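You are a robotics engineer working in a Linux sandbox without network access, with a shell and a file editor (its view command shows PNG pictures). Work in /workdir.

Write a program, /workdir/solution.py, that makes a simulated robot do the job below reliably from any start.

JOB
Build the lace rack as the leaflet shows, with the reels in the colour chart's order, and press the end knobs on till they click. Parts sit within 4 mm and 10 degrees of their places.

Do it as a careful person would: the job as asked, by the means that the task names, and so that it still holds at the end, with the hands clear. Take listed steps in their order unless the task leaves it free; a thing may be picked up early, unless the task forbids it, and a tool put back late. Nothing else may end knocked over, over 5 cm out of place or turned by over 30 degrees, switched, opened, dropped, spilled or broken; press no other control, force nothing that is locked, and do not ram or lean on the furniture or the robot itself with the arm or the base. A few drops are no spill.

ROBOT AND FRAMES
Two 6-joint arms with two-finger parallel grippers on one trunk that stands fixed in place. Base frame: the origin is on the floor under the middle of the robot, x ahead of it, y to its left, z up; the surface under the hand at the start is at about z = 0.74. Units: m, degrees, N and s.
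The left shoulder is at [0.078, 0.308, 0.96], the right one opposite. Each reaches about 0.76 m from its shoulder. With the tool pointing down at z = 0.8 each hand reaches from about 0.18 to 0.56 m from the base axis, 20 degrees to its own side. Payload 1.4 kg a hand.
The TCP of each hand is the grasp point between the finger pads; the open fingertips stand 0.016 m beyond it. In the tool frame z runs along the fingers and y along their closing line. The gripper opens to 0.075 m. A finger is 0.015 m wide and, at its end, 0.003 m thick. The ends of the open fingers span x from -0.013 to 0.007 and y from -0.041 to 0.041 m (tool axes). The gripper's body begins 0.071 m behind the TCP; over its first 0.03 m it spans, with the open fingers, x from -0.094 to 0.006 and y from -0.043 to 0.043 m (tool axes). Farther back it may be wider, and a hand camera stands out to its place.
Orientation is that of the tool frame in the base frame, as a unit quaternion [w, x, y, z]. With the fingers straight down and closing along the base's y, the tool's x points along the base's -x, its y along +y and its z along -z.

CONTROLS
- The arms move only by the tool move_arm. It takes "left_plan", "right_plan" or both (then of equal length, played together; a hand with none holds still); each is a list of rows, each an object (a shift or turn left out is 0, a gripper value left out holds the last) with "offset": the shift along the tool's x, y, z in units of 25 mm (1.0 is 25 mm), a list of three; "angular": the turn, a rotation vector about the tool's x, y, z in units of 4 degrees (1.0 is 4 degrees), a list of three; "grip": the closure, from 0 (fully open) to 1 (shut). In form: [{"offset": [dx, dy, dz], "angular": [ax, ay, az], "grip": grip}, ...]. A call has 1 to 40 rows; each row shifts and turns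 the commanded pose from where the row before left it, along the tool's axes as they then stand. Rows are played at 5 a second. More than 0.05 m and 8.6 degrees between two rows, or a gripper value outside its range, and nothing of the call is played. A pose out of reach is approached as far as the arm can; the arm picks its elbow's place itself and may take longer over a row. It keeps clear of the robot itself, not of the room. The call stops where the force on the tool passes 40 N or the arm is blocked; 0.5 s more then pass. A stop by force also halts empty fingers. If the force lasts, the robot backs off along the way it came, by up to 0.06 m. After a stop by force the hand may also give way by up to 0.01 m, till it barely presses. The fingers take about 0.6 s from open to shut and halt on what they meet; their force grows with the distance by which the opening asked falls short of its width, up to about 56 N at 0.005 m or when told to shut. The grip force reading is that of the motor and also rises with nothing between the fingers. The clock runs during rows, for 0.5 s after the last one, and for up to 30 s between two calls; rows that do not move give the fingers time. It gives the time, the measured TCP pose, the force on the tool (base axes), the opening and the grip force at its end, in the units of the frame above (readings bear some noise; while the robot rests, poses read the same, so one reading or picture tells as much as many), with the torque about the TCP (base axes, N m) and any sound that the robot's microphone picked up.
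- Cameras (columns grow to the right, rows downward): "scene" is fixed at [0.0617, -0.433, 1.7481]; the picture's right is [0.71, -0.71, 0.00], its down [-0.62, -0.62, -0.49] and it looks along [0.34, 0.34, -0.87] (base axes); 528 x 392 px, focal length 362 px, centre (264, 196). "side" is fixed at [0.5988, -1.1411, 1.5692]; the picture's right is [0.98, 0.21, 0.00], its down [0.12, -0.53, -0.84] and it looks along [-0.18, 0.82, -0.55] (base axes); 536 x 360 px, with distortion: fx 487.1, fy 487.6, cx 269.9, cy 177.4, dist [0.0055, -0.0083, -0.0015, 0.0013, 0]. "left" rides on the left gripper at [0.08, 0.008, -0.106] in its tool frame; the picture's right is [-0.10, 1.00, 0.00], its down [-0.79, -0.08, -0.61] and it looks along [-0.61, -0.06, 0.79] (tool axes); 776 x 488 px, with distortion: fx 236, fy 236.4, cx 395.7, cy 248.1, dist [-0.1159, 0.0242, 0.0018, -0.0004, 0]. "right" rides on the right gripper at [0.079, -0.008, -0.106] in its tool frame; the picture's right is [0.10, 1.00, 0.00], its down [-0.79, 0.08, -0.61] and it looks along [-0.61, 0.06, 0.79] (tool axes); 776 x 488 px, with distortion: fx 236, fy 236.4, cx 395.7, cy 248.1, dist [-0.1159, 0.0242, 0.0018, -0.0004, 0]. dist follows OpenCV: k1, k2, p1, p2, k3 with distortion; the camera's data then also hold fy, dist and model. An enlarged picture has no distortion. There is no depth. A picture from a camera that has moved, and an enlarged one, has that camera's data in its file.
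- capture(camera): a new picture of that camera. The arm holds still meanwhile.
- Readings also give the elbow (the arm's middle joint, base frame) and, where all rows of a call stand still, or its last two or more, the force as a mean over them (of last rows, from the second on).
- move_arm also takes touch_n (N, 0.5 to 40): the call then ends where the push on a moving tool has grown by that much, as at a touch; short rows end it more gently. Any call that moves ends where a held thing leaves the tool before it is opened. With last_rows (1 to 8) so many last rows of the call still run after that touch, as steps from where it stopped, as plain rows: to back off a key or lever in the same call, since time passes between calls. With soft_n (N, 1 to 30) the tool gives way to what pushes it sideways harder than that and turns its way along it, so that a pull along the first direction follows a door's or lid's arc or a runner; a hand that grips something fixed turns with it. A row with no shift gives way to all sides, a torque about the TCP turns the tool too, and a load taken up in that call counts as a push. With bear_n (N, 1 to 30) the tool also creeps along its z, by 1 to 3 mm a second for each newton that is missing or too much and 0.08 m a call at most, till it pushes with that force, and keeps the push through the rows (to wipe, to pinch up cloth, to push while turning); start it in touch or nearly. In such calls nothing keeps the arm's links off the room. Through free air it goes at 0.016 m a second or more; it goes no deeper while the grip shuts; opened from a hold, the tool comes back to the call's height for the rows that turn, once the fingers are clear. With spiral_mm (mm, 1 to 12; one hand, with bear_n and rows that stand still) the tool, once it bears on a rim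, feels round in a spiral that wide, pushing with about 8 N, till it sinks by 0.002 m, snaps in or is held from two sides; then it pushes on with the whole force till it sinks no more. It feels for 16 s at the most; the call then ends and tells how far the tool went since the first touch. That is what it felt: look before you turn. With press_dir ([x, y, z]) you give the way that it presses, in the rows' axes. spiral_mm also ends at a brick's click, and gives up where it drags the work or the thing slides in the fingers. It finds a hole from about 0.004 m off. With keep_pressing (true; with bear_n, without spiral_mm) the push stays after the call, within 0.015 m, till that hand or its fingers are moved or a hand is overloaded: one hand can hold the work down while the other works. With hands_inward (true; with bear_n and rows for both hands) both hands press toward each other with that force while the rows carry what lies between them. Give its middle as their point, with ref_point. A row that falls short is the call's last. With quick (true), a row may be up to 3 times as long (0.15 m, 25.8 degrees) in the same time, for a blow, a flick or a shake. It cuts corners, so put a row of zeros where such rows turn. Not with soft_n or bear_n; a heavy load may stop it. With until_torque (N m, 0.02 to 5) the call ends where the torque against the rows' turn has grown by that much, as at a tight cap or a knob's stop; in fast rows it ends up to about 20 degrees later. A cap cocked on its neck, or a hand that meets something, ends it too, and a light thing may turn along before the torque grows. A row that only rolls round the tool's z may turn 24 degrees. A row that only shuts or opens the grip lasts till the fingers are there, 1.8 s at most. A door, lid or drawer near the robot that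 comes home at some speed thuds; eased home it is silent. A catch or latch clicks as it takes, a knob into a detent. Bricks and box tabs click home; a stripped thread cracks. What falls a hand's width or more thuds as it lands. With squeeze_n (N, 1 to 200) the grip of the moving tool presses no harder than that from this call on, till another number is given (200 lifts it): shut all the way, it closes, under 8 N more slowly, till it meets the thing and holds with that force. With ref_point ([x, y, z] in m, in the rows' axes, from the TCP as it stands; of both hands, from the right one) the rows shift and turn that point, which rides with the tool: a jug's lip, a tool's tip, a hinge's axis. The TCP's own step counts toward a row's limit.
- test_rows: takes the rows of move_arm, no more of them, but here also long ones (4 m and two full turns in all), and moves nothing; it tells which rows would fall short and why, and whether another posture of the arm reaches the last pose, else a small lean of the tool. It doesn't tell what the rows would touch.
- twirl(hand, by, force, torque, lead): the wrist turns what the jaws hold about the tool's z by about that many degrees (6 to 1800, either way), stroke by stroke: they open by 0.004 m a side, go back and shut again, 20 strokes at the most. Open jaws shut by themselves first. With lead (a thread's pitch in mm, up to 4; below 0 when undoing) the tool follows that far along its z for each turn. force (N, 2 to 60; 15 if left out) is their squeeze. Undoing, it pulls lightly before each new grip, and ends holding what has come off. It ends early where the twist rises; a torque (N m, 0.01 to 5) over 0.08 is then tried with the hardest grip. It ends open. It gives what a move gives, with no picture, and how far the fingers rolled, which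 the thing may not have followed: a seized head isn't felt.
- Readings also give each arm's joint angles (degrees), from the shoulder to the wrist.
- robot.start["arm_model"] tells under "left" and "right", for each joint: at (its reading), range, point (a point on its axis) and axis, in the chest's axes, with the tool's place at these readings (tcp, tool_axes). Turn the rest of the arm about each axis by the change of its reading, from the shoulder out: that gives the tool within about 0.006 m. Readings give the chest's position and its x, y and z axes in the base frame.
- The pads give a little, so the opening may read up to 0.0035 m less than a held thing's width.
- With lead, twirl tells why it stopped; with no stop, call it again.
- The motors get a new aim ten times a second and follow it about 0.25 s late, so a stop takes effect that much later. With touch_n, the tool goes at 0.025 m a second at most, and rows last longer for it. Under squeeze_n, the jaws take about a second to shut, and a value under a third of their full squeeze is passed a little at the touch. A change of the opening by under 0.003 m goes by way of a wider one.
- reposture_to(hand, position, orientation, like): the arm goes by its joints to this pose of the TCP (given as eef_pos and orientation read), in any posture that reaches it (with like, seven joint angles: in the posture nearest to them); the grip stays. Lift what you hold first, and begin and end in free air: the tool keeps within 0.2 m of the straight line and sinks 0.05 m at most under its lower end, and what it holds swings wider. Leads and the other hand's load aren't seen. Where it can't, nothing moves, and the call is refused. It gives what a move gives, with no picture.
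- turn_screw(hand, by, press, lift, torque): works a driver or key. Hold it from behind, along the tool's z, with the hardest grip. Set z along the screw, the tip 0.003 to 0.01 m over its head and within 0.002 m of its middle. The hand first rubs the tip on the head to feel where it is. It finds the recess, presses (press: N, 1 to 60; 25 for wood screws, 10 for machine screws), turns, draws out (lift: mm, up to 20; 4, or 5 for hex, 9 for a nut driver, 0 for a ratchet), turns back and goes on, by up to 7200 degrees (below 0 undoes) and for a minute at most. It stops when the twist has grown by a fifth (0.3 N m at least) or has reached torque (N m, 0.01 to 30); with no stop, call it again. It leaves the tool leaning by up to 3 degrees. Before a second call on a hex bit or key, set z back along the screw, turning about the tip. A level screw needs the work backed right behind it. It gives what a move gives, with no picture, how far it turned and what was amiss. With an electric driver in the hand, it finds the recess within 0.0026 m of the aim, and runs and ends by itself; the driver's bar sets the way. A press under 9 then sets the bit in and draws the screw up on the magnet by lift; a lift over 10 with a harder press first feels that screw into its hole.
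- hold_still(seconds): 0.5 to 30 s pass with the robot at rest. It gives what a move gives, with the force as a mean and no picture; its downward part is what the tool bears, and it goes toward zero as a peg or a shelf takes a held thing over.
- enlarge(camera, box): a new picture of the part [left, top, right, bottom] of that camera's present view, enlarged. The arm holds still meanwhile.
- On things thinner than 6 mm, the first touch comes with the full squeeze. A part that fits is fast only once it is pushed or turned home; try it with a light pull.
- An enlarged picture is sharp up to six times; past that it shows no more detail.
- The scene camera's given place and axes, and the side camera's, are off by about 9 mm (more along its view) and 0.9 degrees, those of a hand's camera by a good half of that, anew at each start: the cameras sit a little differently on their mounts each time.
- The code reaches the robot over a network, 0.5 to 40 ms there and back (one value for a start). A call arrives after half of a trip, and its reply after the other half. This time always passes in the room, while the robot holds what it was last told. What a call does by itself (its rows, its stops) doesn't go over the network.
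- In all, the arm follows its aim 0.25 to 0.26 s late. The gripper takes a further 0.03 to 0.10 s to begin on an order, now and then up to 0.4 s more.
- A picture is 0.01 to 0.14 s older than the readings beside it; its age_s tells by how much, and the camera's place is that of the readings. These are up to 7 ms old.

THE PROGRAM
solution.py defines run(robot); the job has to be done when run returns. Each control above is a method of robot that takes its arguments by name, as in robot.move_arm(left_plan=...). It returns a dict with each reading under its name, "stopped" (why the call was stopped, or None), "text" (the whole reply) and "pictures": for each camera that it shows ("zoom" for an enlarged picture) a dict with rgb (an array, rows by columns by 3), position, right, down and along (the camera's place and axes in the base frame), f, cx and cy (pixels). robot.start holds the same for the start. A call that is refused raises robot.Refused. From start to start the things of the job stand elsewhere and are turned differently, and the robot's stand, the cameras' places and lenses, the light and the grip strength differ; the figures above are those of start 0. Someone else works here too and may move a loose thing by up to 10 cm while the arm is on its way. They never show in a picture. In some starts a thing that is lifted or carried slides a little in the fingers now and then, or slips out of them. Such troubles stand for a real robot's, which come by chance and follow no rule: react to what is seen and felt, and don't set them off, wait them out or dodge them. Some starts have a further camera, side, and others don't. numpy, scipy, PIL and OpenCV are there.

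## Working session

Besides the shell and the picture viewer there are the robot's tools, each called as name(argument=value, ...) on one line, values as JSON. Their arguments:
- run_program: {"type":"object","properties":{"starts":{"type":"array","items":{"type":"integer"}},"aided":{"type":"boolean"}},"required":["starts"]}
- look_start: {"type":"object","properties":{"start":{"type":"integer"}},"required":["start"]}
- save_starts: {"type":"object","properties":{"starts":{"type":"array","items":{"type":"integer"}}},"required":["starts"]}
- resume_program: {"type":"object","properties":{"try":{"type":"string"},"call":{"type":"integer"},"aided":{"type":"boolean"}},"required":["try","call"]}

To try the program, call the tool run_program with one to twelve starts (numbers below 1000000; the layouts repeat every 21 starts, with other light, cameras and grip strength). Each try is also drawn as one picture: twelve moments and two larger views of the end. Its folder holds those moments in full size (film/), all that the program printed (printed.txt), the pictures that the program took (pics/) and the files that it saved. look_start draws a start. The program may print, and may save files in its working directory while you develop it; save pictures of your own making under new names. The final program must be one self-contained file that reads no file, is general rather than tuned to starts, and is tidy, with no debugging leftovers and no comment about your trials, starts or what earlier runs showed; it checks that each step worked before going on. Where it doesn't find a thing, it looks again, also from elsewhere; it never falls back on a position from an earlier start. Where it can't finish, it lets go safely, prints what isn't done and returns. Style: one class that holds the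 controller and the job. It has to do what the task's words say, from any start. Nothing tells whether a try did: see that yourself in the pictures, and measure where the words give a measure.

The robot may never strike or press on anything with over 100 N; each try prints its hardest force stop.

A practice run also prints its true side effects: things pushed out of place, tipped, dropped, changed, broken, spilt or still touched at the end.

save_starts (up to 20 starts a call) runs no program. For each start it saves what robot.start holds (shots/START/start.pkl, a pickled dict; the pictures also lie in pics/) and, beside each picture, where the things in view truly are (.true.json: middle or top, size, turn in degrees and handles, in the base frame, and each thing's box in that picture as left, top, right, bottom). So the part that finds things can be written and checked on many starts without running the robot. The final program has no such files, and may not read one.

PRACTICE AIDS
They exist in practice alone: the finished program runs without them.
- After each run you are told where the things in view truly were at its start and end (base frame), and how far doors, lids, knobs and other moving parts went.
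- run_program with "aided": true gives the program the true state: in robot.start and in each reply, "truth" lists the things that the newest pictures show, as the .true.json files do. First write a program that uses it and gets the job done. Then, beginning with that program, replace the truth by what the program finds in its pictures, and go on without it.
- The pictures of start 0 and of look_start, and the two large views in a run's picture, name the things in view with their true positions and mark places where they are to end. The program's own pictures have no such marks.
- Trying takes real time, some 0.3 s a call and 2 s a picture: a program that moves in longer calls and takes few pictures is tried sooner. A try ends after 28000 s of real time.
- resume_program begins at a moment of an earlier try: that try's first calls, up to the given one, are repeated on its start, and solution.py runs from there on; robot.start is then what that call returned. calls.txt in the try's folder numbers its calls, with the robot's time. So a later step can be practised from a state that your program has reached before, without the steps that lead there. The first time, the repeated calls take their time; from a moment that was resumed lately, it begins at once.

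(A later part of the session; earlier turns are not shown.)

```bash
cd /workdir; python3 -m py_compile solution.py && echo compiles; wc -l solution.py; grep -n "^class \|^def \|^import\|^from" solution.py; grep -n -i "open(\|imwrite\|imread\|pickle\|truth\|\.save(\|debug\|TODO" solution.py | head; sed -n 1,40p solution.py
```

```text
compiles
2001 solution.py
9:from contextlib import contextmanager, suppress
10:from functools import lru_cache
11:from types import SimpleNamespace
13:import cv2
14:import numpy as np
15:from scipy.optimize import linear_sum_assignment
16:from scipy.sparse import coo_matrix
17:from scipy.sparse.csgraph import dijkstra
18:from scipy.spatial import ConvexHull
64:class Trouble(Exception):
70:def unit(v):
74:def pose(place=(0, 0, 0), turn=(0, 0, 0)):
83:def spin(axis, degrees):
87:def nudge(step):
91:def gap(a, b):
97:def apply(frame, points):
101:def skew(v):
105:def seen_from(child):
114:def heading(frame):
119:def downward(place, yaw=0, tilt=0):
124:def spread(shift, turn):
129:def forward(hand, joints):
140:def inverse(hand, tool):
155:def limbs(hand, tool):
164:def leeway(joints):
169:def eased(count):
179:def straight(a, b, one, other, count, outline=1):
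185:def circle(x, radius, one, other, count=24, outline=1, at=(0, 0, 0)):
193:def flanks(start, end, radius, count, eye):
205:def solid(points):
210:def moved(solids, frame):
215:def box(xs, ys, zs):
219:def drum(start, end, radius):
224:def lattice(xs, ys, zs):
228:def hoops(xs, radius, count=8):
232:def numbered(edges, first=0):
236:def shape(edges, solids, skin, cylinders=(), weight=0.0, middle=(0, 0, 0), contents=()):
242:def rim(length, width):
248:def base_shape():
272:def upright_shape():
291:def turned(profile, count, creases=()):
299:def rod_shape():
306:def reel_shape():
314:def tray_shape(length, width, rails, cradles, content, marks):
326:def deck_shape():
333:def knob_shape():
340:def finger_shape(width):
377:def distance(points, solids):
382:def room(hand, tool, points, solids):
387:def hidden(points, eye, solids):
398:def project(view, points):
412:def steps_across(view, pixels, normals, reach):
434:def fit_steps(rates, offsets, weights, centre, start, widths):
446:def fit_edges(view, model, placed, prior, solids, rng):
496:def tints(rgb):
501:def likeness(seen, colours):
512:def on_table(spot):
517:def above(frame, height):
522:def approach(frame, grasp, height):
528:def opening(width):
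533:def turns(name):
544:def holds(name):
560:def pressing_holds(frame):
565:def rests(name, fallen=False):
577:def likely_spots(name, rest, view, count, rng):
628:def spot_of(frame):
632:def room_round_base(spots, points):
638:def plan_slide(start, fixed, movable, edge):
668:class LaceRack:
2000:def run(robot):
"""Builds the lace rack with two soft arms and their hand cameras.

One Kalman filter holds the errors of the arms and cameras and the pose of every part. Parts are found
by colour and measured by fitting their edges. Each part is measured against its place, in one picture,
just before it goes in, and is looked at again afterwards.

The rack's own axes: x runs along the rods to their tips, y toward the high step, z up.
"""
from contextlib import contextmanager, suppress
from functools import lru_cache
from types import SimpleNamespace

import cv2
import numpy as np
from scipy.optimize import linear_sum_assignment
from scipy.sparse import coo_matrix
from scipy.sparse.csgraph import dijkstra
from scipy.spatial import ConvexHull

MM, DEG = 0.001, np.pi / 180
X, Y, Z = np.eye(3)
inv, norm = np.linalg.inv, np.linalg.norm
TABLE, SWELL = 0.74, 0.15 * MM

# The rack, as the leaflet and the colour chart show it: rods from low to high, reels from the upright out.
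CHART = (('red', 'orange', 'yellow', 'green'), ('teal', 'blue', 'purple', 'pink'), ('black', 'white', 'brown', 'grey'))
REELS = [colour for row in CHART for colour in row]
RODS = ['low rod', 'middle rod', 'high rod']
KNOBS = ['first knob', 'second knob', 'third knob']
PLATE, WALL, SLOT = 12 * MM, 34 * MM, -47.7 * MM
HOLES = np.array([[0, -75, 68], [0, 0, 103], [0, 75, 138]]) * MM
CRADLES = {'reel tray': np.array([(x, y, 36) for x in (-82.5, -27.5, 27.5, 82.5) for y in (-90, 0, 90)]) * MM,
           'rod tray': np.array([(4, y, 24) for y in (-55, 0, 55)]) * MM}
BOARD_HALF, ROD_HALF, HEAD, REEL_HALF, KNOB_HALF = np.array([14, 65.5, 17, 9, 10.5]) * MM

# Colours beside the table's: log red / green, log blue / green, log brightness.
TINTS = {'slate': (-0.07, 0.12, -1.0), 'walnut': (0.24, -0.15, -0.75), 'oak': (0.19, -0.2, -0.65),
         'brass': (0.18, -0.55, -0.4), 'red': (0.74, 0.05, -0.8), 'orange': (0.5, -0.34, -0.42),
         'yellow': (0.13, -0.83, -0.38), 'green': (-0.48, -0.22, -0.8), 'teal': (-0.67, 0.15, -0.67),
         'blue': (-0.27, 0.6, -0.75), 'purple': (0.25, 0.62, -0.74), 'pink': (0.44, 0.31, -0.3),
```

```bash
cd /workdir/runs; ls 042_start291; cat 042_start291/printed.txt | head -20; sed -n 1,5p 042_start291/calls.txt | cut -c1-300; for d in 04[12]_*; do echo "$d clicks=$(grep -c -i click $d/calls.txt) thud=$(grep -c -i thud $d/calls.txt) left=$(grep -c -i 'left the\|slip' $d/calls.txt) blocked=$(grep -c -i blocked $d/calls.txt) | $(tr '\n' ';' < $d/printed.txt | cut -c1-220)"; done
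```

```text
calls.txt
film
film.png
pics
printed.txt
solution.py
the second knob: the second knob is not where it was
The lace rack is built.
1 4.4 s move_arm
2 5.9 s move_arm
3 6.7 s move_arm
4 8.0 s move_arm
5 8.0 s capture
041_start279 clicks=0 thud=0 left=0 blocked=0 | the upright: the left hand cannot get at the upright;The lace rack is built.;
041_start280 clicks=0 thud=0 left=0 blocked=0 | the upright: the arm stopped: stopped in row 7 (left hand): the arm was blocked; the commanded pose is now the measured one;the first knob: the first knob is not where it was;The lace rack is built.;
041_start281 clicks=0 thud=0 left=0 blocked=0 | The lace rack is built.;
041_start282 clicks=0 thud=0 left=0 blocked=0 | The lace rack is built.;
041_start283 clicks=0 thud=0 left=0 blocked=0 | The lace rack is built.;
041_start284 clicks=0 thud=0 left=0 blocked=0 | The lace rack is built.;
041_start285 clicks=0 thud=0 left=0 blocked=0 | The lace rack is built.;
041_start286 clicks=0 thud=0 left=0 blocked=0 | the first knob: the first knob is not where it was;The lace rack is built.;
041_start287 clicks=0 thud=0 left=0 blocked=0 | The lace rack is built.;
041_start288 clicks=0 thud=0 left=0 blocked=0 | The lace rack is built.;
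041_start289 clicks=0 thud=0 left=0 blocked=0 | the second knob: the second knob is not where it was;The lace rack is built.;
041_start290 clicks=0 thud=0 left=0 blocked=0 | the third knob: the third knob is not where it was;The lace rack is built.;
042_start291 clicks=0 thud=0 left=0 blocked=0 | the second knob: the second knob is not where it was;The lace rack is built.;
042_start292 clicks=0 thud=0 left=0 blocked=0 | The lace rack is built.;
042_start293 clicks=0 thud=0 left=0 blocked=0 | The lace rack is built.;
042_start294 clicks=0 thud=0 left=0 blocked=0 | The lace rack is built.;
042_start295 clicks=0 thud=0 left=0 blocked=0 | the first knob: the first knob is not where it was;The lace rack is built.;
042_start296 clicks=0 thud=0 left=0 blocked=0 | The lace rack is built.;
042_start297 clicks=0 thud=0 left=0 blocked=0 | The lace rack is built.;
042_start298 clicks=0 thud=0 left=0 blocked=0 | the first knob: the first knob is not where it was;The lace rack is built.;
042_start299 clicks=0 thud=0 left=0 blocked=0 | The lace rack is built.;
042_start300 clicks=0 thud=0 left=0 blocked=0 | The lace rack is built.;
042_start301 clicks=0 thud=0 left=0 blocked=0 | The lace rack is built.;
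042_start302 clicks=0 thud=0 left=0 blocked=0 | The lace rack is built.;
```

```bash
cd /workdir; grep -n -i "click" solution.py
```

```text
1878:            return max(self.heard.rfind('snap'), self.heard.rfind('click')) > self.heard.rfind('pop')
```

```bash
cd /workdir; sed -n 1860,2001p solution.py; for d in runs/04[12]_*; do cmp -s $d/solution.py solution.py || echo "differs $d"; done
```

```text
            raise Trouble('the %s reel does not go on its rod' % name)
        self.lead_to('right', rod, at(depth), 8 * MM, 0)
        self.let_go('right', rod, spread(2, 3), 7.5 * MM)
        self.withdraw('right', 35 * MM)
        self.hang_reels(level, count + 1, 8)
        self.rock_upright()
        self.confirm(name, ['upright', *CHART[level][count::-1], rod])

    def press_knob(self, level):
        """Starts a knob on a rod and presses it on till it snaps, against the other hand on the rod's head."""
        def at(depth, up=0):
            return pose((ROD_HALF + KNOB_HALF - depth * MM, 0, up * MM)) @ spin(Z, 180) @ turn

        def squeeze(force, rows):
            self.send(**{hand: self.rows_along(hand, [joints[hand]] * rows, force * SIDE[hand] * along)
                         for hand in SIDE})

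        def snapped():
            return max(self.heard.rfind('snap'), self.heard.rfind('click')) > self.heard.rfind('pop')

        rod, name, last, turn = RODS[level], KNOBS[level], CHART[level][-1], np.eye(4)
        if self.steadied:
            self.withdraw('left')
        self.park('left')
        if name not in self.known:
            self.search(name)
        for _ in range(3):
            if self.best_hold('right', name, pressing_holds(self.where(name)))[0] < 0.6:
                self.move_knob(name, apply(self.where('base'), np.array([0.135, -0.08, 0]))[:2])
        self.pick('right', name, pressing_holds(self.where(name)))
        turn = self.turn_for('right', rod, [at(-45, 26), at(-30), at(13)], [rod, last])[0]
        self.bring('right', rod, at(-45, 26))
        self.steady(rod)
        self.arms['right'].way_out = self.tool_for('right', rod, at(-35))
        for attempt in range(4):
            self.lead_to('right', rod, at(-20, 26))
            self.check_hold('right')
            self.rock_upright()
            self.loosen(rod, spread((1, 0, 0), (0, 1, 0.7)), self.where('upright') @ pose(HOLES[level]))
            self.look('left', ['upright', rod, name, last])
            self.look('right', ['upright', 'base', last, rod])
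            self.look('right', [last, rod, name], apply(self.where(rod), hoops([65], 38)))
            self.lead_to('right', rod, at(-10))
            self.look('right', ['upright', name, last])
            self.line_up('right', rod, at(-4), KNOB_HALF * X, Y + Z, 1 * MM)
            self.heard = ''
            if attempt:
                self.lead_to('right', rod, at(9), 4 * MM, 0)
                self.circle('right', rod, at(9), (2, 3.5, 5, 6.5))
            self.lead_to('right', rod, at(13), 4 * MM, 0)
            joints = {'left': self.arms['left'].joints,
                      'right': self.joints_for('right', self.tool_for('right', rod, at(13)))}
            along = self.where(rod)[:3, 0]
            for force in (3, 6, 9, 13)[:attempt + 3]:
                if not snapped():
                    squeeze(force, 4)
            # A light pull takes a knob off again, so the right hand only slackens where it is.
            joints['right'], self.arms['right'].sense = self.arms['right'].joints, np.zeros(6)
            squeeze(1, 8)
            if snapped():
                break
            self.lead_to('right', rod, at(-20), 5 * MM, 0)
        else:
            raise Trouble('the %s does not snap on' % name)
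        self.let_go('right', rod, spread(2, 2))
        self.put(name, rod, at(10), spread((2, 0.5, 0.5), 1))
        self.hang_reels(level, 4, 0)
        self.withdraw('right', 40 * MM)

    def fit_knob(self, level):
        """Presses a knob on, pushes its rod home again, since that has given way, and looks at the knob."""
        rod, knob = RODS[level], KNOBS[level]
        if not self.sits_on(knob, rod):
            self.press_knob(level)
        self.steady(rod)
        self.push_home(level, [])
        self.watch('right', apply(self.where(rod), ROD_HALF * X), 30, 15, 0.2)
        self.confirm(knob, ['upright', knob, CHART[level][-1]])

    def straighten(self):
        """Rocks the upright back with a fingertip on its top, so that its foot slides to the slot's front wall.

        With its foot there it stands straight under the weight of the reels.
        """
        def on_top(lean):
            return self.where('base') @ pose((SLOT, 0, PLATE + 10 * MM)) @ spin(Y, lean) @ pose(-10 * MM * Z) @ touch

        self.park('right')
        self.grip('left', 0)
        touches = [downward((8 * MM, 75 * MM, 168 * MM), yaw, tilt) @ pose((-3 * MM, 0, -16 * MM))
                   for yaw in (0, 30, 60, 90) for tilt in (10, 25, 40)]
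        touch = max(touches, key=lambda each: self.ease('left', self.where('upright') @ each, self.skin('left'),
                                                        self.obstacles(['upright', *CHART[2]])))
        for attempt in range(4):
            self.watch('left', apply(self.where('upright'), 60 * MM * Z), -30, 20, 0.36)
            self.rock_upright()
            if len(self.look('left', ['base', 'upright'])) < 2:
                raise Trouble('the rack does not show')
            lean = gap(pose((SLOT, 0, PLATE)), self.where('upright', 'base'))[4] / DEG
            if lean < 1.2 + 0.2 * attempt or attempt == 3:
                return
            self.travel('left', pose(30 * MM * Z) @ on_top(lean))
            self.look('left', ['upright'])
            back, force = -self.where('base')[:3, 0], 11 + 2 * attempt
            for to, push in ((lean, 0), (lean, -force * Z), (-3, force * (0.6 * back - Z))):
                self.line('left', on_top(to), 3 * MM, push)
            self.line('left', pose(-5 * MM * back) @ self.where('left'), 2 * MM, -force * Z)
            self.line('left', self.where('left'), push=0)
            self.line('left', pose(40 * MM * Z) @ self.where('left'))
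            self.put('upright', 'base', pose((SLOT, 0, PLATE)), spread(0.5, (0.2, 1, 0.3)))

    def finish(self):
        """Sets the upright straight and looks at all knobs once more. One that has come off is fitted again first."""
        for level, knob in enumerate(KNOBS):
            if not self.sits_on(knob, RODS[level]):
                self.fit_knob(level)
        self.straighten()
        self.park('left')
        self.watch('right', apply(self.where(RODS[1]), ROD_HALF * X), 50, 20, 0.28)
        for level, knob in enumerate(KNOBS):
            self.confirm(knob, ['upright', knob, CHART[level][-1]])

    def build(self):
        """Does the leaflet's steps in their order, and tries each again where it fails."""
        steps = [('finding the parts', self.survey), ('the upright', self.seat_upright)]
        steps += [('the ' + rod, self.fit_rod, level) for level, rod in enumerate(RODS)]
        steps += [('the %s reel' % reel, self.thread_reel, *divmod(i, 4)) for i, reel in enumerate(REELS)]
        steps += [('the ' + knob, self.fit_knob, level) for level, knob in enumerate(KNOBS)]
        steps += [('the last check', self.finish)]
        failures = 0
        while steps and failures < 8:
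            if self.attempt(*steps[0]):
                steps, failures = steps[1:], 0
            else:
                failures += 1
                self.clear_hands()
        self.clear_hands()
        print('Not done: ' + ', '.join(step[0] for step in steps) if steps else 'The lace rack is built.')


def run(robot):
    LaceRack(robot).build()
```

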